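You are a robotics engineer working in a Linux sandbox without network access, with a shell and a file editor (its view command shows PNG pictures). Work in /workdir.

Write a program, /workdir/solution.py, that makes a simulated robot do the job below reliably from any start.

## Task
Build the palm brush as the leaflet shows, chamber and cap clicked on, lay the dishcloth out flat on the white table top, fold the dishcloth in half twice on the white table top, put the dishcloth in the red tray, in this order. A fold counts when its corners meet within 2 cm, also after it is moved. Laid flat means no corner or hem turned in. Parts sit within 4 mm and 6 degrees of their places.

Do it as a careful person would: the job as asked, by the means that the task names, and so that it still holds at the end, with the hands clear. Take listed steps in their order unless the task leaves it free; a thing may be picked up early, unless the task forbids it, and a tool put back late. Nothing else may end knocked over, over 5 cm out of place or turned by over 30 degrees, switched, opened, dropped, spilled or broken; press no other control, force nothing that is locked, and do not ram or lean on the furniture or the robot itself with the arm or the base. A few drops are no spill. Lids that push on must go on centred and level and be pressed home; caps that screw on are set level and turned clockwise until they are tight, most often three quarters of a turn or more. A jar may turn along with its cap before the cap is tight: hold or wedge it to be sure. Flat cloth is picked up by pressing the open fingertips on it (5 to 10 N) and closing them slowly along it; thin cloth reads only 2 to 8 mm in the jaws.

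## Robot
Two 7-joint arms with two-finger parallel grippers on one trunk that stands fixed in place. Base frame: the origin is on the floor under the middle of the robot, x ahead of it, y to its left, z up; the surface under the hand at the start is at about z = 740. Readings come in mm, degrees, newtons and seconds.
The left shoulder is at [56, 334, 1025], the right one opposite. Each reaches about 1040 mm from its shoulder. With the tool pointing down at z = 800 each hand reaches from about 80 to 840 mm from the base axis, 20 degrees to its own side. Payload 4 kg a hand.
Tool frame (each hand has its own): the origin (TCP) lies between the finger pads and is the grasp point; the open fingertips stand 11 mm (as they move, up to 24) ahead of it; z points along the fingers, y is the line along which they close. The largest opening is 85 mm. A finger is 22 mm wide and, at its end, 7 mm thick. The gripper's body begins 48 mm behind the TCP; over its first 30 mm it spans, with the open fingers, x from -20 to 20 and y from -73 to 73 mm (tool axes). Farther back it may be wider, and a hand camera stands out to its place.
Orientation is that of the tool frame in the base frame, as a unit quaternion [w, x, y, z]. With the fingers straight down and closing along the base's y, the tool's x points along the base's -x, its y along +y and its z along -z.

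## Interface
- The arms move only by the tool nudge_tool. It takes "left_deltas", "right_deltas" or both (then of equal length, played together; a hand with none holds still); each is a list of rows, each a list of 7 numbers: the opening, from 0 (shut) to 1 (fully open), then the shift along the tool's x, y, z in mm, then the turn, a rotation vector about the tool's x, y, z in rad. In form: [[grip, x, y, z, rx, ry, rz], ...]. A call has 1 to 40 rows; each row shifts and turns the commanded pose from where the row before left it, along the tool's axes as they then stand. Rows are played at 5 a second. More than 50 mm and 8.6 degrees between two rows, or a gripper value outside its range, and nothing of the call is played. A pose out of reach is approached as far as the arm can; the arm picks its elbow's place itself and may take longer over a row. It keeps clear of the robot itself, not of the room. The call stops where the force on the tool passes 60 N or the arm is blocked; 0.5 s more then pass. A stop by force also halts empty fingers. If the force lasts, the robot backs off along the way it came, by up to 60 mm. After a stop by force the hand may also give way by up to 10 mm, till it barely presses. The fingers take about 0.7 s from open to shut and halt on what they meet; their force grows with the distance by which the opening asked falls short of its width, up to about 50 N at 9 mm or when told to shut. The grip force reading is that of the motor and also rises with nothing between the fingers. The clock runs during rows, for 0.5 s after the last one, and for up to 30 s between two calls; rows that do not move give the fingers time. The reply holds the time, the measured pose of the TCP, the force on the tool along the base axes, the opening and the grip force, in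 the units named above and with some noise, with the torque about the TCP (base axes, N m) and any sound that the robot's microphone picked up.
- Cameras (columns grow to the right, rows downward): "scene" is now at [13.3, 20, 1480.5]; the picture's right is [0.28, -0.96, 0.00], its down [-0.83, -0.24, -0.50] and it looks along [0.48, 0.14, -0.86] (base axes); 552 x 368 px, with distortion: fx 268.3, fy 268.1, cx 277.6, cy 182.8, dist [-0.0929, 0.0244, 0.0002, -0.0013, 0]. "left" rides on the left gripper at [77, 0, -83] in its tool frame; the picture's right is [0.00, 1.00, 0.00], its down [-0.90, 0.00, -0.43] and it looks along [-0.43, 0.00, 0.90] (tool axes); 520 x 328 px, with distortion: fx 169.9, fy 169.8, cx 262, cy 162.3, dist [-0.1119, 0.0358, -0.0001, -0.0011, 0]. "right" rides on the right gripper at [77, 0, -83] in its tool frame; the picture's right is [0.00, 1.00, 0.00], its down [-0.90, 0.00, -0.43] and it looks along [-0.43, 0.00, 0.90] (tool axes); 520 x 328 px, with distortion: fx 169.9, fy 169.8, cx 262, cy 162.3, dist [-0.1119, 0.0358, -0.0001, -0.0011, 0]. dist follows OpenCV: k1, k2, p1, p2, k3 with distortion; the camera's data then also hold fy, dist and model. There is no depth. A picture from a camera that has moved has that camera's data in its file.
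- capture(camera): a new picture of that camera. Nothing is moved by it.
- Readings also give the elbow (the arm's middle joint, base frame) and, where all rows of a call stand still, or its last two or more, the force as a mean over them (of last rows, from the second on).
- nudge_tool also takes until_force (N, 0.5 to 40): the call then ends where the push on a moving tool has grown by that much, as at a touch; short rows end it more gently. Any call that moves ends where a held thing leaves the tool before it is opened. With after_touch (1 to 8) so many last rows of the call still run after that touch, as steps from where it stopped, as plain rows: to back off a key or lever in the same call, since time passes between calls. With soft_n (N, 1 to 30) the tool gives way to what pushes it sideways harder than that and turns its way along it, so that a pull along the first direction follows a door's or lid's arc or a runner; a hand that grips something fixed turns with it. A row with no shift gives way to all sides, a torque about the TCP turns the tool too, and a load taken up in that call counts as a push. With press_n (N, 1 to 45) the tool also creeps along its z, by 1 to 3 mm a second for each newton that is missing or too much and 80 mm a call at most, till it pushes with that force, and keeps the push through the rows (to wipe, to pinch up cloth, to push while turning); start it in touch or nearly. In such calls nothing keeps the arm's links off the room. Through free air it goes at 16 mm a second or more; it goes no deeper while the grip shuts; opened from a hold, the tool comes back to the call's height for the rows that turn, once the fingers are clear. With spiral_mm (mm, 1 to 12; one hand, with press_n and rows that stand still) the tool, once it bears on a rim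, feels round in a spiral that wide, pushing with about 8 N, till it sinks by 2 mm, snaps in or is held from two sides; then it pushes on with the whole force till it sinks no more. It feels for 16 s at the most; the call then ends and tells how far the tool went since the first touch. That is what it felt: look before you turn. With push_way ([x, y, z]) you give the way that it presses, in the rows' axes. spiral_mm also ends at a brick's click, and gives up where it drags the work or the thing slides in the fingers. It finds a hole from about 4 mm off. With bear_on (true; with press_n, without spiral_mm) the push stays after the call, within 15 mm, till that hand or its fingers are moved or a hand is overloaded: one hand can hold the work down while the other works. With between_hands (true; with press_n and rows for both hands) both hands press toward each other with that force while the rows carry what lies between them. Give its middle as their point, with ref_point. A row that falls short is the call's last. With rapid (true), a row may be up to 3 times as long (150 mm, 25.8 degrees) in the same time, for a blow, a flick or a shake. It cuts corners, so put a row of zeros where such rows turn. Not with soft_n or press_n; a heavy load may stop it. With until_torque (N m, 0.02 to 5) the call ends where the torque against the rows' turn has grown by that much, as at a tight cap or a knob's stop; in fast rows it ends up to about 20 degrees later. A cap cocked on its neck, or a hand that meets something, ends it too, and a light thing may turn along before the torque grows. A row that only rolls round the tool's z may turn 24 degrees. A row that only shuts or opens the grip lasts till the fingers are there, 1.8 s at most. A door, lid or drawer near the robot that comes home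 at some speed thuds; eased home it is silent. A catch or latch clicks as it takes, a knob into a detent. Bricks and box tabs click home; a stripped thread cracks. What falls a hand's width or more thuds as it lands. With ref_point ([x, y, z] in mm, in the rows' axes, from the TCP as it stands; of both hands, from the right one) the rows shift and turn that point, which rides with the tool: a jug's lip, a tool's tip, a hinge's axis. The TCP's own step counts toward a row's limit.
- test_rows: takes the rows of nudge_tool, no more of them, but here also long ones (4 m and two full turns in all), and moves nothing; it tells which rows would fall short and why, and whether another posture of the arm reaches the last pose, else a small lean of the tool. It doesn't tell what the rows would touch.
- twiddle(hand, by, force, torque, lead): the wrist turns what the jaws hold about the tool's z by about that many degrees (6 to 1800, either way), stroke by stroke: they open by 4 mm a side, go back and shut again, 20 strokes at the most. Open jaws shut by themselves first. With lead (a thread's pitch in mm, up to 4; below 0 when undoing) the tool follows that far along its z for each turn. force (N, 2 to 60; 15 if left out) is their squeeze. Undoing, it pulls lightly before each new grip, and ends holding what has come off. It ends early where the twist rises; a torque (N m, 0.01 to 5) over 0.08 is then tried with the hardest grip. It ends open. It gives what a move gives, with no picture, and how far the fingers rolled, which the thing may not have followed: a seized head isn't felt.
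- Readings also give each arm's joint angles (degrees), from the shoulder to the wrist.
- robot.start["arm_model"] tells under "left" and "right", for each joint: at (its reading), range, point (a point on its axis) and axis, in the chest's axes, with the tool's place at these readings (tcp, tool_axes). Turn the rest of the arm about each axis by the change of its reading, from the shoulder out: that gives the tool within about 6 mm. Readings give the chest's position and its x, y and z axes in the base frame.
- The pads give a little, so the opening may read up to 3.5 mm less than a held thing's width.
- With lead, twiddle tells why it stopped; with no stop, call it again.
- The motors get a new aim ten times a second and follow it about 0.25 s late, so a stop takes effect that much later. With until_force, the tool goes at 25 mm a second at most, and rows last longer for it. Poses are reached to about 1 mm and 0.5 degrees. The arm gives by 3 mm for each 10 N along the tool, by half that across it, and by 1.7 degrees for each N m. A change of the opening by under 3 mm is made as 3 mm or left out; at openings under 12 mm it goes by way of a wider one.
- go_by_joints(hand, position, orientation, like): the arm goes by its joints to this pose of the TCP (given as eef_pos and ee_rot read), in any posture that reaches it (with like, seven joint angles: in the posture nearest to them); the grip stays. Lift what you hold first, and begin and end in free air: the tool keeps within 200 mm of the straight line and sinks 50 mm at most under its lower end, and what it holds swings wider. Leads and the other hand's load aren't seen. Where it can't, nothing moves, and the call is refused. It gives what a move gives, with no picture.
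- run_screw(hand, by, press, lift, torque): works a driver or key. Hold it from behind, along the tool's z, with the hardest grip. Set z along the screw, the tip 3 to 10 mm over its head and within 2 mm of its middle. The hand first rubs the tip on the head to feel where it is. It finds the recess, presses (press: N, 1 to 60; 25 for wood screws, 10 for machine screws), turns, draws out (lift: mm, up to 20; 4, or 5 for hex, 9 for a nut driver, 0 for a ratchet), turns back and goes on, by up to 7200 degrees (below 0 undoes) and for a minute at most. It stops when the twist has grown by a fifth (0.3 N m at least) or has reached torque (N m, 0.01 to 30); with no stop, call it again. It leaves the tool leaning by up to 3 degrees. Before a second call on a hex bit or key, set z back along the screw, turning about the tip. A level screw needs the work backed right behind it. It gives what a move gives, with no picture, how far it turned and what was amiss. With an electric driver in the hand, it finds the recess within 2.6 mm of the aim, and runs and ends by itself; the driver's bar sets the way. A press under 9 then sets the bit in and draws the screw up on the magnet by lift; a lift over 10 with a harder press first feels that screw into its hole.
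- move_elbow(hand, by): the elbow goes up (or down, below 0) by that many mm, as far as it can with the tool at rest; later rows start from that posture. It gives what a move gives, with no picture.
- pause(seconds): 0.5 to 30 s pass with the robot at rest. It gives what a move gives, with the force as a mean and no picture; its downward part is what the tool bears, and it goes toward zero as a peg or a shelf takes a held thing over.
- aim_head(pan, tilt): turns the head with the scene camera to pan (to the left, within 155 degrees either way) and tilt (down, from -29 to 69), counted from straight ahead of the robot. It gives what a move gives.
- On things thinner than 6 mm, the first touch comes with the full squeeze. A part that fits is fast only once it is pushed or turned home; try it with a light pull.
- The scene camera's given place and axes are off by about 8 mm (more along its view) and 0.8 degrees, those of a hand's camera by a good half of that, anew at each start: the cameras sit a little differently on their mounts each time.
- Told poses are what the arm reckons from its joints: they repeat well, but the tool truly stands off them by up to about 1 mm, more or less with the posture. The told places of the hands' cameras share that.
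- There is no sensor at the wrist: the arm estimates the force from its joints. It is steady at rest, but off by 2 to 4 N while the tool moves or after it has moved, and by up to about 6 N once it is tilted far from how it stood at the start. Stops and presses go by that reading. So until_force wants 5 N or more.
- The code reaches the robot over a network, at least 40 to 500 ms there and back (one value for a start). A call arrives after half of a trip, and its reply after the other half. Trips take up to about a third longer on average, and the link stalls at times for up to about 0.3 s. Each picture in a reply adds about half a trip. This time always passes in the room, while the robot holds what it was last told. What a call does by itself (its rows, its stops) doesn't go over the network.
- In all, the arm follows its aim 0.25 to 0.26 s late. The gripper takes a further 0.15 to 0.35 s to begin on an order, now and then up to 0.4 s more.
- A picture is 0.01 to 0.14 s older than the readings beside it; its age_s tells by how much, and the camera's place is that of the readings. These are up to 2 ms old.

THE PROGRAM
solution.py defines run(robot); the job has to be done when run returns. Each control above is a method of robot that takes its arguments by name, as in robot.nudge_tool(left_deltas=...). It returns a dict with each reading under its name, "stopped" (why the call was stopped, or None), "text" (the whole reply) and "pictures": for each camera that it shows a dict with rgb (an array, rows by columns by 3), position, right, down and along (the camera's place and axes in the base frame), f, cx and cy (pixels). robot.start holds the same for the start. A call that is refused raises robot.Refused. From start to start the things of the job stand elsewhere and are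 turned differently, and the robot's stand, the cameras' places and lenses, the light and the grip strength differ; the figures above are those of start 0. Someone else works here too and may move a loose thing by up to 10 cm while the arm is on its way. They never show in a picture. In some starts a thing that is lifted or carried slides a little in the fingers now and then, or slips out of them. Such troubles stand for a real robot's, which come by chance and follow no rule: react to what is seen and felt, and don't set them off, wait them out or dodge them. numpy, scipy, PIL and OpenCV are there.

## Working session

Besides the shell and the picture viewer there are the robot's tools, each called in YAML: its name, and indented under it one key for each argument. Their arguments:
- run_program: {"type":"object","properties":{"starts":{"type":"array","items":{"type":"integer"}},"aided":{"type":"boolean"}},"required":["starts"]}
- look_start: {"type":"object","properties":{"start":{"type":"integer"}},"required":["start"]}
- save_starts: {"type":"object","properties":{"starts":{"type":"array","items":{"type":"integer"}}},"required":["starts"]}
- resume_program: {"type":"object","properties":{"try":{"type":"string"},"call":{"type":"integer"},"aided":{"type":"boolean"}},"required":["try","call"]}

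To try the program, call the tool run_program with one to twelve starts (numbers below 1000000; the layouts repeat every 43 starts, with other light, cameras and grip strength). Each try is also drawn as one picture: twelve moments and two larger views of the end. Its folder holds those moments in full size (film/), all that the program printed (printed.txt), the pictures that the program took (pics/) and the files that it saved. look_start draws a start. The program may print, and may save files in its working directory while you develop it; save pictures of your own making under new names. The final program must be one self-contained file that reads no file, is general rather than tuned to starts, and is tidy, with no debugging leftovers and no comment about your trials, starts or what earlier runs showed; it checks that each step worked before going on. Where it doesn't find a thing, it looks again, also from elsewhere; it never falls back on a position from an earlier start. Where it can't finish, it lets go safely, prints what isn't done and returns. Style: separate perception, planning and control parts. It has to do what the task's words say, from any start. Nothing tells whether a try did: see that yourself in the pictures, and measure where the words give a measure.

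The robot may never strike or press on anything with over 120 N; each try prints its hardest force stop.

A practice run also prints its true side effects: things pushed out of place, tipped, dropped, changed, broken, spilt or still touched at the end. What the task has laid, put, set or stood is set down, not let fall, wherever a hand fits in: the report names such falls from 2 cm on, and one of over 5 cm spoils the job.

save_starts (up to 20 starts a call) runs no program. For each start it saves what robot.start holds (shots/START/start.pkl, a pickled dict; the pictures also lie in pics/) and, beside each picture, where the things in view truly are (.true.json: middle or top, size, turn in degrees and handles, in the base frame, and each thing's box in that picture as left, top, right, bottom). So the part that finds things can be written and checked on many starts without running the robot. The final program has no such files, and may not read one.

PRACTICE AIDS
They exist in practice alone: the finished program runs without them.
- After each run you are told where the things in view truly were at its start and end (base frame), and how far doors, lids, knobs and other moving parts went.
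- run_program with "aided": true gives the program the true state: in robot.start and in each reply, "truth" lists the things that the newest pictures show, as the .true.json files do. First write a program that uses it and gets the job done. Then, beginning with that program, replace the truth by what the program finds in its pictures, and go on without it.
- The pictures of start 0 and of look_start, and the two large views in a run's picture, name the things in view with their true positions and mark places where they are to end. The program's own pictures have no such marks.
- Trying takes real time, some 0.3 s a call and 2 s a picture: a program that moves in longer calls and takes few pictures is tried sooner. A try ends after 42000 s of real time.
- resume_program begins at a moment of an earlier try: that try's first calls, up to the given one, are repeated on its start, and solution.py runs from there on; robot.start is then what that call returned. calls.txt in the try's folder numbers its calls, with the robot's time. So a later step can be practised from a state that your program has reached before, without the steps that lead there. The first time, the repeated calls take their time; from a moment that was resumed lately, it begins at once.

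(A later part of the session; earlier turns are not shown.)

```bash
cd /workdir && cat f/00_head.py f/10_geometry.py f/30_cloth.py f/50_reach.py
```

```text
"""Build the palm brush, lay the dishcloth flat, fold it twice and put it in the tray.

The file has five parts: geometry, perception (pictures to measurements), planning
(measurements to poses), control (poses to robot calls) and the job that joins them.
Lengths are in mm, angles in degrees, forces in N; places are in the base frame.
"""
import itertools
import math
from contextlib import suppress
from dataclasses import dataclass, field, replace
from functools import cached_property

import cv2
import numpy as np
from scipy.ndimage import gaussian_filter1d
from scipy.optimize import least_squares
from scipy.spatial import cKDTree
from scipy.spatial.transform import Rotation

HANDS = ("left", "right")
SIDE = {"left": 1, "right": -1}
SHOULDER = {"left": np.array([60.0, 330.0, 1025.0]), "right": np.array([60.0, -330.0, 1025.0])}
WRIST_TO_TCP = 309.5
WRIST_RANGE = (264.0, 722.0)  # usable distances from shoulder to wrist
CAMERA_ON_TOOL = np.array([77.0, 0.0, -83.0])
FULL_OPEN = 85.0
CRUISE_Z = 890.0  # fingertips at this height pass over everything on the table
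TABLE_Z = 740.0
WORK_AREA = ((260.0, -520.0), (840.0, 520.0))

TRAY_SIZE = (210.0, 200.0)
TRAY_RIM_Z = TABLE_Z + 28
TRAY_FLOOR_Z = TABLE_Z + 4
CLOTH_SIDE = 296.0
STRIPE_PITCH = CLOTH_SIDE / 6
STRIPE_WIDTH = STRIPE_PITCH / 4
LEAFLET_FOOT = 700.0  # leaflets may stand anywhere beyond this x
LEAFLET_SLOPE = 0.5  # how far a leaflet leans back for each mm of its height


class Trouble(Exception):
    """A step did not go as planned."""
# ======================================================================================
# Geometry
# ======================================================================================

POINTING_DOWN = np.diag([-1.0, 1.0, -1.0])


def norm(vector):
    return float(np.linalg.norm(vector))


def unit(vector):
    return np.asarray(vector, float) / max(norm(vector), 1e-9)


def heading(vector):
    return math.degrees(math.atan2(vector[1], vector[0]))


def toward(degrees):
    return np.array([math.cos(math.radians(degrees)), math.sin(math.radians(degrees))])


def left_of(vector):
    return np.array([-vector[1], vector[0]])


def wrap(degrees, period=360.0):
    return (degrees + period / 2) % period - period / 2


def at_height(xy, z):
    """Points of the plane, one or many, raised to height z."""
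    xy = np.asarray(xy, float)[..., :2]
    return np.concatenate([xy, np.broadcast_to(z, xy.shape[:-1])[..., None]], axis=-1)


def grid_of(low, high, cell):
    """Evenly spaced points of a rectangle, x along the rows."""
    return np.stack(np.meshgrid(np.arange(low[0], high[0], cell), np.arange(low[1], high[1], cell),
                                indexing="ij"), axis=-1).astype(float)


def turning(rotation_vector):
    return cv2.Rodrigues(np.radians(np.asarray(rotation_vector, float)))[0]


def finger_reach(width):
    """How far the fingertips stand ahead of the TCP at this opening."""
    return math.sqrt(57.15 ** 2 - (width / 2 - 5.8) ** 2) - 33.05


@dataclass(frozen=True)
class Pose:
    """A hand's place and opening.

    The hand is turned by yaw about the vertical (not wrapped, since the wrist cannot spin
    freely; at 0 its camera is on the robot's side), then its wrist leans along the
    horizontal vector lean, whose length is the angle.
    """

    tcp: np.ndarray
    yaw: float
    lean: np.ndarray = field(default_factory=lambda: np.zeros(2))
    width: float = 0.0

    @cached_property
    def axes(self):
        return turning([*left_of(self.lean), 0]) @ turning([0, 0, self.yaw]) @ POINTING_DOWN

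    @property
    def tip(self):
        return self.tcp + self.axes[:, 2] * finger_reach(self.width)

    @property
    def wrist(self):
        return self.tcp - self.axes[:, 2] * WRIST_TO_TCP

    @staticmethod
    def at_tip(tip, yaw, lean=(0, 0), width=0.0):
        """The pose whose fingertips are centred on tip."""
        pose = Pose(np.asarray(tip, float), yaw, np.asarray(lean, float), width)
        return pose.shifted(-pose.axes[:, 2] * finger_reach(width))

    def shifted(self, shift):
        return replace(self, tcp=self.tcp + shift)

    def raised(self, rise):
        return self.shifted([0, 0, rise])

    def tip_at(self, z):
        return self.raised(z - self.tip[2])

    def opened(self, width):
        """The same place for the TCP, at another opening."""
        return replace(self, width=width)

    def spread(self, width):
        """The same place for the fingertips, at another opening."""
        return Pose.at_tip(self.tip, self.yaw, self.lean, width)

    def blend(self, other, share):
        def mix(a, b):
            return a + (b - a) * share
        return Pose(mix(self.tcp, other.tcp), mix(self.yaw, other.yaw),
                    mix(self.lean, other.lean), mix(self.width, other.width))


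def wrist_turn(hand, place, yaw):
    """How far this yaw winds the wrist from its stop: from 0 to about 345 degrees."""
    return SIDE[hand] * (yaw - heading(np.asarray(place)[:2] - SHOULDER[hand][:2]))


def unwound(hand, place, yaw):
    """The value of this yaw that the hand's wrist can take at this place."""
    turn = wrist_turn(hand, place, yaw)
    return yaw + SIDE[hand] * ((turn + 10) % 360 - 10 - turn)


def tool_axes(reading, hand):
    w, x, y, z = reading[hand + "_ee_rot"]
    return Rotation.from_quat([x, y, z, w]).as_matrix()
@dataclass(frozen=True)
class Table:
    """The two edges of the white table top that lie near the work."""

    front: float
    right: float


def find_table(view):
    top = TopView(view, TABLE_Z, (120, -780), (640, 0), 3.0)
    white = top.shape(cv2.MORPH_OPEN, (np.hypot(top.red, top.blue) < 0.17) & (top.light > -0.75), 15)
    for patch in top.patches(white & top.seen)[:1]:
        x, y = np.moveaxis(np.where(patch[..., None], top.places, np.inf), -1, 0)
        fronts, rights = x.min(axis=0)[patch.any(axis=0)], y.min(axis=1)[patch.any(axis=1)]
        return Table(float(np.percentile(fronts, 25)), float(np.percentile(rights, 35)))
    return None


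def refine_table(views, rough):
    """The table's edges from the hands' cameras, which see the white end close by; or None."""
    along = np.arange(30, 330, 4.0)
    edges = []
    for axis, outward in enumerate(-np.eye(3)[:2]):
        points = at_height([rough.front, rough.right] + np.outer(along, np.eye(2)[1 - axis]), TABLE_Z)
        found = []
        for view in views:
            white = np.exp(view.tints[..., 1] + view.tints[..., 2])
            pixels, contrast = find_edges(view, white, points, np.tile(outward, (len(points), 1)), (26, 44)[axis])
            places = at_height(view.on_plane(pixels, TABLE_Z), TABLE_Z)
            tints = view.sample(view.project(places - 7 * outward)[None], view.tints)[0]
            found += list(places[(contrast > 0.15) & (np.abs(tints[:, :2]).max(axis=1) < 0.1) & (tints[:, 2] > -0.6), axis])
        if len(found) < 10:
            return None
        edges.append(float(np.median(found)))
    return Table(*edges)


@dataclass(frozen=True)
class Corner:
    """A point of the cloth's outline that sticks out."""

    place: np.ndarray
    outward: np.ndarray
    quality: float  # 1 for one of the cloth's own corners lying open, 0 for a round fold
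    even: bool = False  # whether two hems of the same colour meet here


@dataclass(frozen=True)
class Frame:
    """The corners of a flat or folded cloth, anticlockwise, and how far short of each the outline stays."""

    corners: np.ndarray
    cuts: np.ndarray

    @property
    def sides(self):
        return np.linalg.norm(np.roll(self.corners, -1, axis=0) - self.corners, axis=1)

    @property
    def middles(self):
        return (np.roll(self.corners, -1, axis=0) + self.corners) / 2

    def fits(self, first, second, cut):
        """Whether its sides have lengths within these ranges, in turn, and no corner lacks more than cut."""
        low, high = np.transpose([first, second] * 2)
        return bool(((low < self.sides) & (self.sides < high) & (self.cuts < cut)).all())


class Cloth:
    """The cloth's outline on the table, and its pattern."""

    def __init__(self, outline, whole, blue_at):
        self.outline = outline  # anticlockwise, a point each millimetre
        self.whole = whole  # whether all of it was in view
        self.blue_at = blue_at
        moments = cv2.moments(outline.astype(np.float32))
        self.area = moments["m00"]
        self.centre = np.array([moments["m10"], moments["m01"]]) / self.area

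    def _edge(self, index, first, last):
        """The middle and direction of a stretch of the outline, and how far it strays from straight."""
        points = self.outline[np.arange(index + first, index + last) % len(self.outline)]
        middle = points.mean(axis=0)
        way = np.linalg.svd(points - middle, full_matrices=False)[2][0]
        return middle, way * np.sign(way @ (points[-1] - points[0])), np.abs((points - middle) @ left_of(way)).max()

    def _pattern_match(self, place, first, second):
        """How well the stripes between two edges agree with a corner's, and whether just one hem is pale."""
        spots = grid_of((3, 3), (66, 66), 2.0)
        blue = np.nan_to_num(self.blue_at(place + spots @ [first, second])).ravel()
        shifts = list(itertools.product((-1, 2, STRIPE_WIDTH - 1, STRIPE_WIDTH + 2), repeat=2))
        patterns = [((spots + shift) % STRIPE_PITCH > STRIPE_WIDTH).all(axis=-1).ravel() for shift in shifts]
        matches = np.corrcoef([blue + 1e-6 * spots[..., 0].ravel(), *patterns])[0, 1:]
        return float(matches.max()), bool(np.ptp(shifts[matches.argmax()]) > STRIPE_WIDTH / 2)

    def _bend(self, index, near, far):
        """Where the stretches of outline on either side of a point meet: place, directions, turn and stray."""
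        (before, coming, stray), (after, going, other) = self._edge(index, -far, -near), self._edge(index, near, far)
        place = before + coming * np.linalg.lstsq(np.array([coming, going]).T, after - before, rcond=None)[0][0]
        return place, coming, going, wrap(heading(going) - heading(coming)), max(stray, other)

    def corner_toward(self, direction):
        """The point that lies farthest this way; of a corner, the point where its edges meet."""
        index = int((self.outline @ toward(direction)).argmax())
        _, coming, _, turn, _ = self._bend(index, 3, 22)
        tip = Corner(self.outline[index], -left_of(toward(heading(coming) + turn / 2)), 0.45 * ramp(turn, 35, 90))
        for _ in range(3):
            place, coming, going, turn, stray = self._bend(index, 10, 48)
            if not 50 < turn < 150:
                return tip
            index = int(np.linalg.norm(self.outline - place, axis=1).argmin())
        point, outward = self.outline[index], -left_of(toward(heading(coming) + turn / 2))
        cut = norm(place - point) * np.sign((place - point) @ outward)
        match, mixed = self._pattern_match(place, -coming, going)
        quality = ramp(turn, 50, 75) * ramp(cut, 20, 10) * ramp(stray, 9, 3) * (1 + 2 * ramp(match, 0.4, 0.82)) / 3
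        corner = Corner(place if cut < 11 else point, outward, float(quality), match > 0.65 and not mixed)
        return max(tip, corner, key=lambda found: found.quality)

    def frame(self, line):
        """The four-sided frame that fits the outline, its first side running about along line."""
        centre, _, angle = cv2.minAreaRect(self.outline.astype(np.float32))
        angle = line + wrap(angle - line, 90)
        axes = np.array([toward(angle), toward(angle + 90)])
        local = (self.outline - centre) @ axes.T
        half, corners = np.abs(local).max(axis=0), []
        for signs in ((-1, -1), (1, -1), (1, 1), (-1, 1)):
            inside = half - local * signs
            edges = []
            for along, across, length, breadth in ((*inside.T, *half), (*inside.T[::-1], *half[::-1])):
                near = (along > 0.2 * length) & (along < 1.1 * length) & (across < 0.7 * breadth)
                edges.append(np.polyfit(along[near], across[near], 1) if near.sum() > 8 else (0.0, 0.0))
            (slope, offset), (other_slope, other_offset) = edges
            meeting = np.linalg.lstsq([[-slope, 1], [1, -other_slope]], [offset, other_offset], rcond=None)[0]
            corners.append(centre + (half - meeting) * signs @ axes)
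        return Frame(np.array(corners), cKDTree(self.outline).query(corners)[0])

    def extremes(self):
        """All corners and bulges, at least 30 mm apart."""
        found = []
        for corner in sorted(map(self.corner_toward, range(0, 360, 12)), key=lambda corner: -corner.quality):
            if all(norm(corner.place - other.place) > 30 for other in found):
                found.append(corner)
        return found

    def likeness(self, other):
        """How well two sights of the cloth agree where both show the table; near 1 if it has not moved."""
        places = grid_of(self.outline.min(axis=0) - 30, self.outline.max(axis=0) + 30, 3.0)
        blues = np.array([cloth.blue_at(places).ravel() for cloth in (self, other)])
        blues = blues[:, np.isfinite(blues).all(axis=0)]
        return float(np.corrcoef(blues)[0, 1]) if blues.size > 200 else 0.0


def find_cloth(views, table, cell=1.5):
    """The cloth on the table in these pictures, or None. It is deep blue with pale stripes, also along two hems."""
    tops = [TopView(view, TABLE_Z + 1, (table.front + 2, table.right - 20), (880, 360), cell) for view in views]
    top, seen = tops[0], np.any([top.seen for top in tops], axis=0)
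    blue = np.min([np.where(top.seen, np.minimum(top.blue - top.red, 3.5 * top.blue), 9) for top in tops], axis=0) * seen
    for patch in top.patches(top.shape(cv2.MORPH_CLOSE, blue > 0.45, 20))[:1]:
        if patch.sum() * cell ** 2 < 3000:
            break
        near = top.shape(cv2.MORPH_DILATE, patch, 26)
        around = (top.shape(cv2.MORPH_DILATE, patch, 60) & ~near & seen & (np.abs(blue) < 0.13)).astype(np.float32)
        bare = cv2.GaussianBlur(blue * around, (0, 0), 20 / cell) / (cv2.GaussianBlur(around, (0, 0), 20 / cell) + 1e-4)
        pale = top.shape(cv2.MORPH_OPEN, near & (cv2.GaussianBlur(blue, (0, 0), 0.8) - bare > 0.1), 4)
        hems = top.shape(cv2.MORPH_OPEN, top.shape(cv2.MORPH_CLOSE, pale, 30) & ~patch, 6)
        patch = top.shape(cv2.MORPH_CLOSE, patch | hems, 22)
        return Cloth(top.outline(patch), not (top.shape(cv2.MORPH_DILATE, patch, 8) & ~seen).any(),
                     lambda places: top.read(np.where(seen, blue, np.nan), places))
    return None
# ======================================================================================
# Planning
# ======================================================================================

def within_reach(hand, pose):
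    distance = norm(pose.wrist - SHOULDER[hand])
    return WRIST_RANGE[0] <= distance <= WRIST_RANGE[1]


def reaching(hand, pose, along=None):
    """The pose, leant about the fingertips as little as reach demands.

    It leans either way along the given line, or else along the line to the hand's shoulder.
    """
    along = unit(SHOULDER[hand][:2] - pose.tcp[:2]) if along is None else along
    tip = pose.tip
    for angle in sorted(range(-60, 61), key=abs):
        leant = Pose.at_tip(tip, pose.yaw, pose.lean + along * angle, pose.width)
        if within_reach(hand, leant) and norm(leant.lean) < 70:
            return leant
    raise Trouble(f"the {hand} hand cannot reach there")


def tip_edge(pitch):
    """The shift that puts the lowest ends of pitched fingertips where their middles were."""
    return at_height(-unit(pitch) * min(6.0, 1.5 * norm(pitch)), 0.2 * norm(pitch))


def usable_yaws(hand, place, step=15):
    """The yaws that the hand's wrist can take at a place."""
    bearing = heading(np.asarray(place)[:2] - SHOULDER[hand][:2])
    return [bearing + SIDE[hand] * turn for turn in range(15, 321, step)]


def nearer_hand(place):
    return min(HANDS, key=lambda hand: norm(place[:2] - SHOULDER[hand][:2]))


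def parked(hand):
    """Out to the side, where the hand hides nothing from the head's camera."""
    return Pose.at_tip([390, SIDE[hand] * 600, 1030], SIDE[hand] * 150, width=FULL_OPEN)


def camera_above(hand, place, tip_z, yaw, width):
    """The pose that holds the hand's camera straight above a place."""
    pose = Pose.at_tip(at_height(place + toward(yaw) * CAMERA_ON_TOOL[0], tip_z), yaw, width=width)
    for _ in range(3):
        pose = reaching(hand, Pose.at_tip(pose.tip, yaw, width=width))
        pose = pose.shifted(at_height(place - (pose.tcp + pose.axes @ CAMERA_ON_TOOL)[:2], 0.0))
    return reaching(hand, pose)


def hand_spheres(pose):
    """Spheres that cover the hand: their centres and radii."""
    half, tip = pose.width / 2, finger_reach(pose.width)
    spheres = [[*CAMERA_ON_TOOL + [0, 0, -12], 32], [0, 0, -100, 42], [0, 0, -160, 46], [0, 0, -60, 24]]
    for side in (-1, 1):
        spheres += [[x, side * (half + 4), tip - 5, 5] for x in (-6, 6)]
        spheres += [[0, side * (half + 5), tip - 22, 11], [0, side * (half + 15), tip - 45, 14],
                    [0, side * (48 + 0.26 * half), -52, 16]]
    spheres = np.array(spheres, float)
    return pose.tcp + spheres[:, :3] @ pose.axes.T, spheres[:, 3]


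class Obstacles:
    """Upright columns (x, y, top), and the leaflets, which lean back behind whatever is farthest."""

    def __init__(self, columns, target):
        columns = np.asarray(columns, float).reshape(-1, 3)
        self.columns = columns[np.linalg.norm(columns[:, :2] - target, axis=1) < 330]
        self.leaflet_foot = max(LEAFLET_FOOT, target[0] + 45)

    def clearance(self, pose):
        """The least distance from the hand to an obstacle, 40 mm at most."""
        centres, radii = hand_spheres(pose)
        behind = self.leaflet_foot + LEAFLET_SLOPE * (centres[:, 2] - TABLE_Z) - centres[:, 0]
        gaps = behind / math.hypot(1, LEAFLET_SLOPE)
        if len(self.columns):
            offsets = centres[:, None] - self.columns
            offsets[..., 2] = np.maximum(offsets[..., 2], 0)
            gaps = np.minimum(gaps, np.linalg.norm(offsets, axis=-1).min(axis=1))
        return min(40.0, float((gaps - radii).min()))


def plan_view(hand, place, tip_z, yaw, width, obstacles):
    """A clear pose for looking straight down at a place, with about this yaw if possible."""
    poses = [camera_above(hand, place, tip_z, other, width) for other in [yaw, *usable_yaws(hand, place, 30)]]
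    poses = [pose for pose in poses if 5 < wrist_turn(hand, pose.tcp, pose.yaw) < 330]
    return max(poses, key=lambda pose: min(obstacles.clearance(pose), 15)
               - 0.02 * abs(pose.yaw - yaw) - 0.4 * norm(pose.lean))
```

```bash
cd /workdir && cat f/54_clothplan.py f/56_edgeplan.py
```

```text
class Bench:
    """The free part of the white table and what stands around it."""

    def __init__(self, table, tray, brush):
        self.table, self.tray = table, tray
        rim = np.vstack([np.linspace(a, b, 30) for a, b in zip(tray.corners, np.roll(tray.corners, 1, axis=0))])
        beside = grid_of((table.front + 270, table.right - 130), (800, table.right - 29), 20.0).reshape(-1, 2)
        self.columns = np.vstack([at_height(rim, TRAY_RIM_Z), at_height(beside, TABLE_Z + 42),
                                  columns_of(brush, DISH.diameter / 2, TABLE_Z + DISH.height),
                                  columns_of(brush, HEAD.diameter / 2, BRUSH_TOP_Z)])
        self._nearest = cKDTree(self.columns[:, :2])

    @cached_property
    def middle(self):
        """The middle of the place where the cloth is spread."""
        return plan_lay(WIDE_HOLD, SPREADING, self).centre

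    @cached_property
    def lane(self):
        """The y at which there is most room to fold the cloth from the front edge."""
        def merit(y):
            hold = SideHold(np.array([self.table.front - EDGE_GAP, y]), 90.0, CLOTH_SIDE / 2 - 2 * SIDE_BITE)
            target = hold.ahead(CLOTH_SIDE - 22)
            gap = min(map(self.clearance, hold.entering() + hold.flipping(target) + target.leaving(ON_TABLE)))
            strain = max(abs(pose.lean[0]) for stop in hold.entering() for pose in stop.values())
            return min(gap, 25) - 10 * strain - 0.03 * abs(y - FIRST_FOLD.home[1])
        return float(max(np.arange(self.table.right + 110, -170, 10), key=merit))

    def room(self, points):
        """The least distance from any of these points to an edge of the free table."""
        x, y = points.T
        edges = np.minimum.reduce([x - self.table.front, y - self.table.right, LEAFLET_FOOT + 10 - x])
        return float(np.minimum(edges, self._nearest.query(points)[0]).min())

    def clearance(self, poses):
        """The least distance from the hands to their surroundings and to each other."""
        gaps = [Obstacles(self.columns, pose.tip[:2]).clearance(pose) for pose in poses.values()]
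        if len(poses) == 2:
            (here, radii), (there, others) = map(hand_spheres, poses.values())
            gaps.append((np.linalg.norm(here[:, None] - there, axis=-1) - radii[:, None] - others).min())
        return float(min(gaps))


def pitched(hand, pose):
    """The pose, leant about its closing line as reach demands; the lowest ends of the fingertips stay put."""
    pitch = reaching(hand, pose, toward(pose.yaw)).lean - pose.lean
    return Pose.at_tip(pose.tip + tip_edge(pitch), pose.yaw, pose.lean + pitch, pose.width)


@dataclass(frozen=True)
class Hold:
    """How the hands have the cloth between them; line is the heading from the right hand to the left."""

    turns: tuple  # each hand's yaw, less the line
    span: float
    middle: np.ndarray = None
    line: float = 90.0
    way: int = 1  # the cloth is laid down toward line + 90 * way

    @property
    def forward(self):
        return toward(self.line + 90 * self.way)

    def _ideal(self, z, lean, width):
        for hand, turn in zip(HANDS, self.turns):
            tip = self.middle + toward(self.line) * SIDE[hand] * self.span / 2
            yield hand, Pose.at_tip(at_height(tip, z), self.line + turn, self.forward * lean, width)

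    def poses(self, z, lean=0.0, width=0.0):
        """Both hands with their wrists leaning forward, more or less as reach demands."""
        return {hand: reaching(hand, pose, self.forward if lean else None) for hand, pose in self._ideal(z, lean, width)}

    def pinches(self, z, lean, width):
        """Both hands about to take the cloth."""
        return {hand: pitched(hand, pose) for hand, pose in self._ideal(z, lean, width)}

    def between(self, left, right):
        return replace(self, span=norm(left - right), middle=(left + right) / 2, line=heading(left - right))


OPEN_CORNER = 0.8  # the quality from which a corner counts as lying open
CORNER_FLAP, CORNER_BITE = 20.0, 48.0  # the cloth beyond the fingers and between them
WIDE_HOLD = Hold((0, -180), CLOTH_SIDE - 24)  # cameras toward each other


@dataclass(frozen=True)
class Stroke:
    """The way of the fingertips as they lay the cloth down and leave it.

    Its stops are (mm ahead of where they let go, height, forward lean).
    """

    down: tuple
    opening: float
    away: tuple
    covers: tuple  # the laid cloth's extent: behind, ahead and across
    home: tuple = ()  # where its middle lies best for the next step
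    lines: tuple = ()


SPREADING = Stroke(((-305, 300, 0), (-290, 272, 0), (-225, 228, 0), (-25, 22, 0), (0, 7, 0)), 35,
                   ((0, 40, 0),), (262, 34, 296), (492, -220), (90,))
FIRST_FOLD = Stroke(((-270, 160, 0), (-155, 122, 5), (-25, 32, 18), (0, 9, 25)), 26,
                    ((20, 22, 25), (20, 70, 10)), (128, 20, 296), (430, -220), (5,))


@dataclass(frozen=True)
class Lay:
    """A stroke placed on the table; the hold is that at which the hands let go."""

    hold: Hold
    stroke: Stroke

    @staticmethod
    def around(centre, line, hold, stroke):
        """The lay that leaves the cloth's middle at centre."""
        hold = replace(hold, line=line)
        return Lay(replace(hold, middle=centre + hold.forward * (stroke.covers[0] - stroke.covers[1]) / 2), stroke)

    @property
    def centre(self):
        return self.hold.middle - self.hold.forward * (self.stroke.covers[0] - self.stroke.covers[1]) / 2

    def _hold_at(self, ahead):
        return replace(self.hold, middle=self.hold.middle + self.hold.forward * ahead)

    def stops(self, stops, width=0.0):
        return [self._hold_at(ahead).poses(TABLE_Z + height, lean, width) for ahead, height, lean in stops]

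    def way_from(self, hold):
        """The stops that lead from above where the cloth was taken to the start of the stroke."""
        ahead, height, lean = self.stroke.down[0]
        start = self._hold_at(ahead)
        return [replace(start, middle=hold.middle + (start.middle - hold.middle) * share,
                        line=hold.line + (start.line - hold.line) * share).poses(TABLE_Z + height, lean * share)
                for share in (0, 0.25, 0.5, 0.75, 1)]

    def footprint(self):
        behind, ahead, across = self.stroke.covers
        shares = grid_of((-0.5, -0.5), (0.51, 0.51), 0.1).reshape(-1, 2)
        return self.centre + shares * [behind + ahead, across] @ [self.hold.forward, toward(self.hold.line)]

    def ease(self, bench):
        """The hands' least clearance on the way, less a charge for leaning otherwise than planned."""
        stroke = self.stroke
        try:
            stops = self.stops([stroke.down[0]]) + self.stops([stroke.down[-1], stroke.away[0]], stroke.opening)
        except Trouble:
            return -100.0
        strain = max(abs(norm(pose.lean) - stroke.down[-1][2]) for pose in stops[1].values())
        return min(12.0, *(bench.clearance(stop) for stop in stops)) - 0.3 * strain * (stroke is not SPREADING)


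def plan_lay(hold, stroke, bench):
    """The best place on the table for a stroke."""
    lays = [Lay.around(np.array(stroke.home) + shift, line, hold, stroke) for line in stroke.lines
            for shift in grid_of((-45, -210), (76, 1), 15.0).reshape(-1, 2)]
    ranked = sorted(((1.5 * min(bench.room(lay.footprint()), 32) - 0.08 * norm(lay.centre - stroke.home)
                      - 0.3 * abs(lay.centre[0] - stroke.home[0]) * (stroke is SPREADING)
                      - 0.1 * abs(lay.hold.line - stroke.lines[0]), lay) for lay in lays), key=lambda pair: -pair[0])
    best = -math.inf, None
    for merit, lay in ranked:
        if merit + 2 * 12 > best[0]:
            best = max(best, (merit + 2 * lay.ease(bench), lay), key=lambda pair: pair[0])
    return best[1]


def hold_across(frame):
    """The hold just inside the middles of the flat cloth's left and right hems."""
    left, right = frame.middles[[1, 3]]
    inset = unit(left - right) * 12
    return WIDE_HOLD.between(left - inset, right + inset)


def corner_pinches(hand, corner):
    """The poses that close along a corner's diagonal.

    The cloth creases readily across the corners where a pale hem meets a blue one, so both fingers
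    go on it there and leave the tip free. At the stiffer corners the outer finger stays on the table.
    """
    out, poses = corner.outward, []
    flap, roll = (-12.0, 2.2) if corner.even else (CORNER_FLAP, 0.0)
    middle = corner.place - out * (flap + CORNER_BITE / 2)
    for yaw in (heading(out) + 90, heading(out) - 90):
        pose = Pose.at_tip(at_height(middle, TABLE_Z + 8), unwound(hand, middle, yaw), out * roll, CORNER_BITE)
        if 8 < wrist_turn(hand, middle, pose.yaw) < 335:
            with suppress(Trouble):
                poses.append(pitched(hand, pose))
    return poses


def corner_pairs(cloth):
    """Pairs of corners (left, right) to hang the cloth from, best first, each with its merit and way to lay."""
    pairs = []
    for left, right in itertools.permutations(cloth.extremes(), 2):
        across = left.place - right.place
        skew, span = abs(wrap(heading(across) - 90)), norm(across)
        if skew < 65 and 120 < span < CLOTH_SIDE + 25:
            way = -1 if left_of(across) @ (cloth.centre - right.place) > 0 else 1
            beyond = ((cloth.outline - right.place) @ left_of(unit(across)) * way).max()
            merit = left.quality + right.quality + span / 400 - beyond / 150 - skew / 200 - 0.1 * way
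            pairs.append((merit, way, (left, right)))
    return sorted(pairs, key=lambda pair: -pair[0])


def plan_hanging(corners, way, centre, bench):
    """The pinches at two corners and the hold that hangs the cloth from them; None if there is no room."""
    plans = []
    for pair in itertools.product(*map(corner_pinches, HANDS, corners)):
        yaws = [pose.yaw + wrap(SIDE[hand] * (90 + 45 * way) - heading(corner.outward))
                for hand, pose, corner in zip(HANDS, pair, corners)]
        left, right = (pose.tip[:2] for pose in pair)
        hold = Hold(tuple(yaw - 90 for yaw in yaws), min(norm(left - right), 230), (left + right) / 2, way=way)
        pinches = dict(zip(HANDS, pair))
        turns = [wrist_turn(hand, [x, centre[1] + SIDE[hand] * 120], yaw) for x in (335, 650) for hand, yaw in zip(HANDS, yaws)]
        gap = min(bench.clearance(pinches), bench.clearance(replace(hold, middle=centre).poses(1000)))
        if gap > 6 and all(5 < turn < 338 for turn in turns) and max(norm(pose.lean) for pose in pair) < 32:
            winding = sum(abs(abs(yaw) - 90) for yaw in yaws)
            plans.append((min(gap, 20) - 0.02 * winding, pinches, hold))
    return max(plans, key=lambda plan: plan[0])[1:] if plans else None


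def plans_for_spreading(cloth, bench, clean):
    """Pinches and holds for hanging the cloth, best first; if clean, only by neighbouring corners that lie open."""
    for _, way, (left, right) in corner_pairs(cloth):
        if not clean or (min(left.quality, right.quality) >= OPEN_CORNER and left.even != right.even):
            plan = plan_hanging((left, right), way, bench.middle, bench)
            if plan:
                yield plan


def plan_trail(hand, direction, bench):
    """The stops that hang the cloth from one hand and draw it out on the table."""
    yaw = unwound(hand, bench.middle, direction + SIDE[hand] * 90)
    return [{hand: reaching(hand, Pose.at_tip(at_height(bench.middle + toward(direction) * ahead, TABLE_Z + height), yaw))}
            for ahead, height in ((-150, 430), (-160, 385), (-115, 300), (150, 22), (170, 7))]


def plan_presses(starts, ends, bench):
    """Poses in which the closed hands can slide between these places, clear of all else; or None."""
    options = []
    for hand, start, end in zip(HANDS, starts, ends):
        poses = []
        for yaw in usable_yaws(hand, start, 45)[1:]:
            lean = max((reaching(hand, Pose.at_tip(at_height(place, TABLE_Z), yaw)).lean for place in (start, end)), key=norm)
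            poses.append([Pose.at_tip(at_height(place, TABLE_Z + 10), yaw, lean) for place in (start, end)])
        options.append(poses)
    gap, best = max(((min(bench.clearance(dict(zip(HANDS, stop))) for stop in zip(*pair)), pair)
                     for pair in itertools.product(*options)), key=lambda plan: plan[0])
    return {hand: way[0] for hand, way in zip(HANDS, best)} if gap > 6 else None


def plan_drawing(cloth, bench):
    """Where to press on two tips of the cloth and how to draw them apart, away from the rest of it; or None."""
    for _, way, corners in corner_pairs(cloth)[:6]:
        starts = np.array([corner.place - corner.outward * 12 for corner in corners])
        x = np.clip(-way * ((-way * starts[:, 0]).max() + 25), bench.table.front + 60, 640)
        ends = np.array([[x, bench.middle[1] + SIDE[hand] * 135] for hand in HANDS])
        poses = plan_presses(starts, ends, bench)
        if poses and np.linalg.norm(ends - starts, axis=1).max() > 20:
            return poses, dict(zip(HANDS, ends - starts))
    return None


def plan_slide(cloth, bench):
    """Where to slide a heap: toward the robot, so that its far corners trail out of it."""
    x = np.clip(cloth.centre[0] - 140, max(bench.table.front + 110, 400), 470)
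    return np.array([x, min(max(cloth.centre[1], bench.table.right + 190), bench.middle[1])])


def plan_fetch(cloth, bench):
    """The right hand's pinch on the cloth that keeps best clear of the tray's rim."""
    places = (cloth.outline[::25] + cloth.centre) / 2
    poses = [pitched("right", Pose.at_tip(at_height(place, TRAY_FLOOR_Z + 12), yaw, width=40.0))
             for place in places for yaw in usable_yaws("right", place, 60)[1:4]]
    return max(poses, key=lambda pose: bench.clearance({"right": pose}))


def survey_poses(centre, z):
    """Both hands above the cloth, each camera taking in one half of it."""
    return {hand: camera_above(hand, centre + [0, SIDE[hand] * 68], z, SIDE[hand] * 90, 0.0) for hand in HANDS}
OVERHANG = 24.0  # how far an end of the folded cloth is slid out over the table's front edge
EDGE_GAP = 15.0  # from that edge to the middle of a finger that passes it
SIDE_BITE = 19.0  # how far the fingers reach in from the cloth's sides
SLACK = 12.0  # left in the end between the hands, since a taut one creases
SWEEP_START, LANDED = -132.0, 55.0  # from the tray's middle to the fingers, before and after they lay the cloth in it
DRAWN = np.array([2.0, 7.0])  # from the far corners to where the near ones come to lie on them

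# The second fold, as (share of the way, height, roll, lean).
FLIP = ((0.02, 22, 10, 52), (0.22, 78, 60, 54), (0.47, 130, 90, 57), (0.74, 86, 135, 54), (0.96, 30, 175, 50), (1, 13, 180, 50))
# Ways of letting go, as (mm ahead, mm back to the sides, height, roll, lean).
ON_TABLE = ((0, 0, 13, 180, 50), (0, 38, 13, 180, 50), (0, 42, 70, 180, 45))
IN_TRAY = ((0, 0, 17, 155, 33), (22, 10, 22, 155, 33), (26, 20, 80, 155, 33))


@dataclass(frozen=True)
class SideHold:
    """How the hands, leaning in from the sides, have all layers of one end by their faces.

    The middle and the span are those of the lower fingertips; line is the heading from the right hand to the left.
    """

    middle: np.ndarray
    line: float
    span: float

    @staticmethod
    def between(left, right):
        """The hold at these points of the cloth's sides."""
        return SideHold((left + right) / 2, heading(left - right), norm(left - right) - 2 * SIDE_BITE)

    @property
    def forward(self):
        return toward(self.line - 90)

    def ahead(self, by):
        return replace(self, middle=self.middle + self.forward * by)

    def over(self, tray):
        """The same hold in the middle of the tray, square to it."""
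        return replace(self, middle=tray.centre, line=90 + wrap(tray.yaw - 90, 90))

    def blend(self, other, share):
        return SideHold(*(a + (b - a) * share for a, b in zip(vars(self).values(), vars(other).values())))

    def poses(self, height, roll, lean, width=0.0, back=0.0):
        """Both hands, rolled from 0 (the end points to the robot) through 90 (up) to 180 (away)."""
        poses = {}
        for hand in HANDS:
            out = toward(self.line) * SIDE[hand]
            tip = at_height(self.middle + out * (self.span / 2 + back), TABLE_Z + height)
            pose = Pose.at_tip(tip, self.line - 90 + SIDE[hand] * (180 + roll), out * lean, width)
            upward = pose.axes[:, 1] * np.sign(round(pose.axes[2, 1], 3))
            poses[hand] = reaching(hand, pose.shifted(upward * width / 2), toward(0))
        return poses

    def entering(self):
        """Down beside the overhang and in under it."""
        return [self.poses(height, 0, 45, 56, back) for height, back in ((50, 34), (-18, 34), (-18, 0))]

    def closing(self):
        """The lower fingers rise to the table's level while the upper ones come down."""
        return [self.poses(2 - 20 * share, 0, 52 - 7 * share, 56 * share) for share in (*np.linspace(1, 0, 8)[1:], 0, 0)]

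    def flipping(self, target):
        """In an arc to the target, turning the end over."""
        slack = replace(self, span=target.span)
        return [slack.blend(target, share).poses(*stop) for share, *stop in FLIP]

    def lifting(self, length):
        """Up until the cloth of this length hangs free."""
        return [self.ahead(ahead).poses(*stop) for ahead, *stop in (
            (3, 22, 10, 52), (25, 70, 50, 54), (70, 135, 90, 57), (80, length + 60, 90, 57))]

    def carrying(self, target, length):
        """With the cloth hanging, to where its landing at the target begins."""
        start = target.ahead(SWEEP_START)
        return [self.blend(start, share).poses(length + 50, 90, 50) for share in np.linspace(0, 1, 9)[1:]]

    def landing(self, length):
        """Into the tray whose middle this is. Its rim sweeps the hanging layers back, or the lowest would fold under."""
        return [self.ahead(ahead).poses(*stop) for ahead, *stop in (
            (SWEEP_START, length - 10, 90, 50), (-95, length - 24, 100, 48), (-45, 74, 125, 45),
            (0, 50, 145, 40), (35, 34, 155, 35), (LANDED, *IN_TRAY[0][2:]))]

    def leaving(self, way):
        """The upper fingers rise; then the lower ones are drawn out from under the cloth."""
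        opening = [self.poses(*way[0][2:], width) for width in (12, 24, 24, 24)]
        return opening + [self.ahead(ahead).poses(*stop, 24, back) for ahead, back, *stop in way[1:]]


@dataclass(frozen=True)
class Folded:
    """The folded cloth, its open hems on the right, with its far and near corners (left, right)."""

    far: np.ndarray
    near: np.ndarray
    front: float  # the table's edge

    @staticmethod
    def seen(frame, lengths, front):
        """From the frame of what lies on the table and the whole lengths of its sides."""
        far = frame.corners[[1, 0]]
        ways = frame.corners[[2, 3]] - far
        return Folded(far, far + ways * (lengths / np.linalg.norm(ways, axis=1))[:, None], front)

    @property
    def lengths(self):
        return np.linalg.norm(self.far - self.near, axis=1)

    @property
    def ways(self):
        return (self.far - self.near) / self.lengths[:, None]

    @property
    def overhangs(self):
        return (self.front - self.near[:, 0]) / self.ways[:, 0]

    def points(self, from_near):
        """The points of the two sides that lie this far from the near corners."""
        return self.near + self.ways * np.reshape(from_near, (-1, 1))

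    def hold(self):
        return SideHold.between(*self.points(self.overhangs - EDGE_GAP))

    def fold_target(self):
        """The hold that lays the near corners on the far ones."""
        left, right = self.points(self.lengths - self.overhangs + EDGE_GAP) + DRAWN
        return SideHold.between(right + unit(left - right) * (self.hold().span + 2 * SIDE_BITE - SLACK), right)

    def hanging_length(self):
        return float(np.mean(self.lengths - self.overhangs + EDGE_GAP))

    def slide(self, lane):
        """Where to press and where to slide to (left hand, right hand) next; None once it lies ready.

        It goes sideways into the lane first, then out over the edge; the hands are on the side that leads.
        """
        middle, across = (self.far + self.near).mean(axis=0) / 2, unit(self.near[0] - self.near[1])
        if abs(middle[1] - lane) > 16 or abs(heading(self.ways.sum(axis=0))) > 7:
            side = int(middle[1] > lane)
            inward = 1 if side else -1
            reach = (self.lengths[side] - 30, max(self.overhangs[side], 0) + 30)
            starts = np.array([self.points(length)[side] + across * inward * 28 for length in reach])
            y = lane - inward * (norm(self.near[0] - self.near[1]) / 2 - 28)
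            return starts, np.array([[starts[1, 0] + reach[0] - reach[1], y], [starts[1, 0], y]])
        if np.abs(self.overhangs - OVERHANG).max() > 10:
            reach = np.maximum(self.overhangs, OVERHANG) + 16
            starts = self.points(reach) + np.outer([-20, 20], across)
            return starts, np.column_stack([self.front + reach - OVERHANG, starts[:, 1]])
        return None
```

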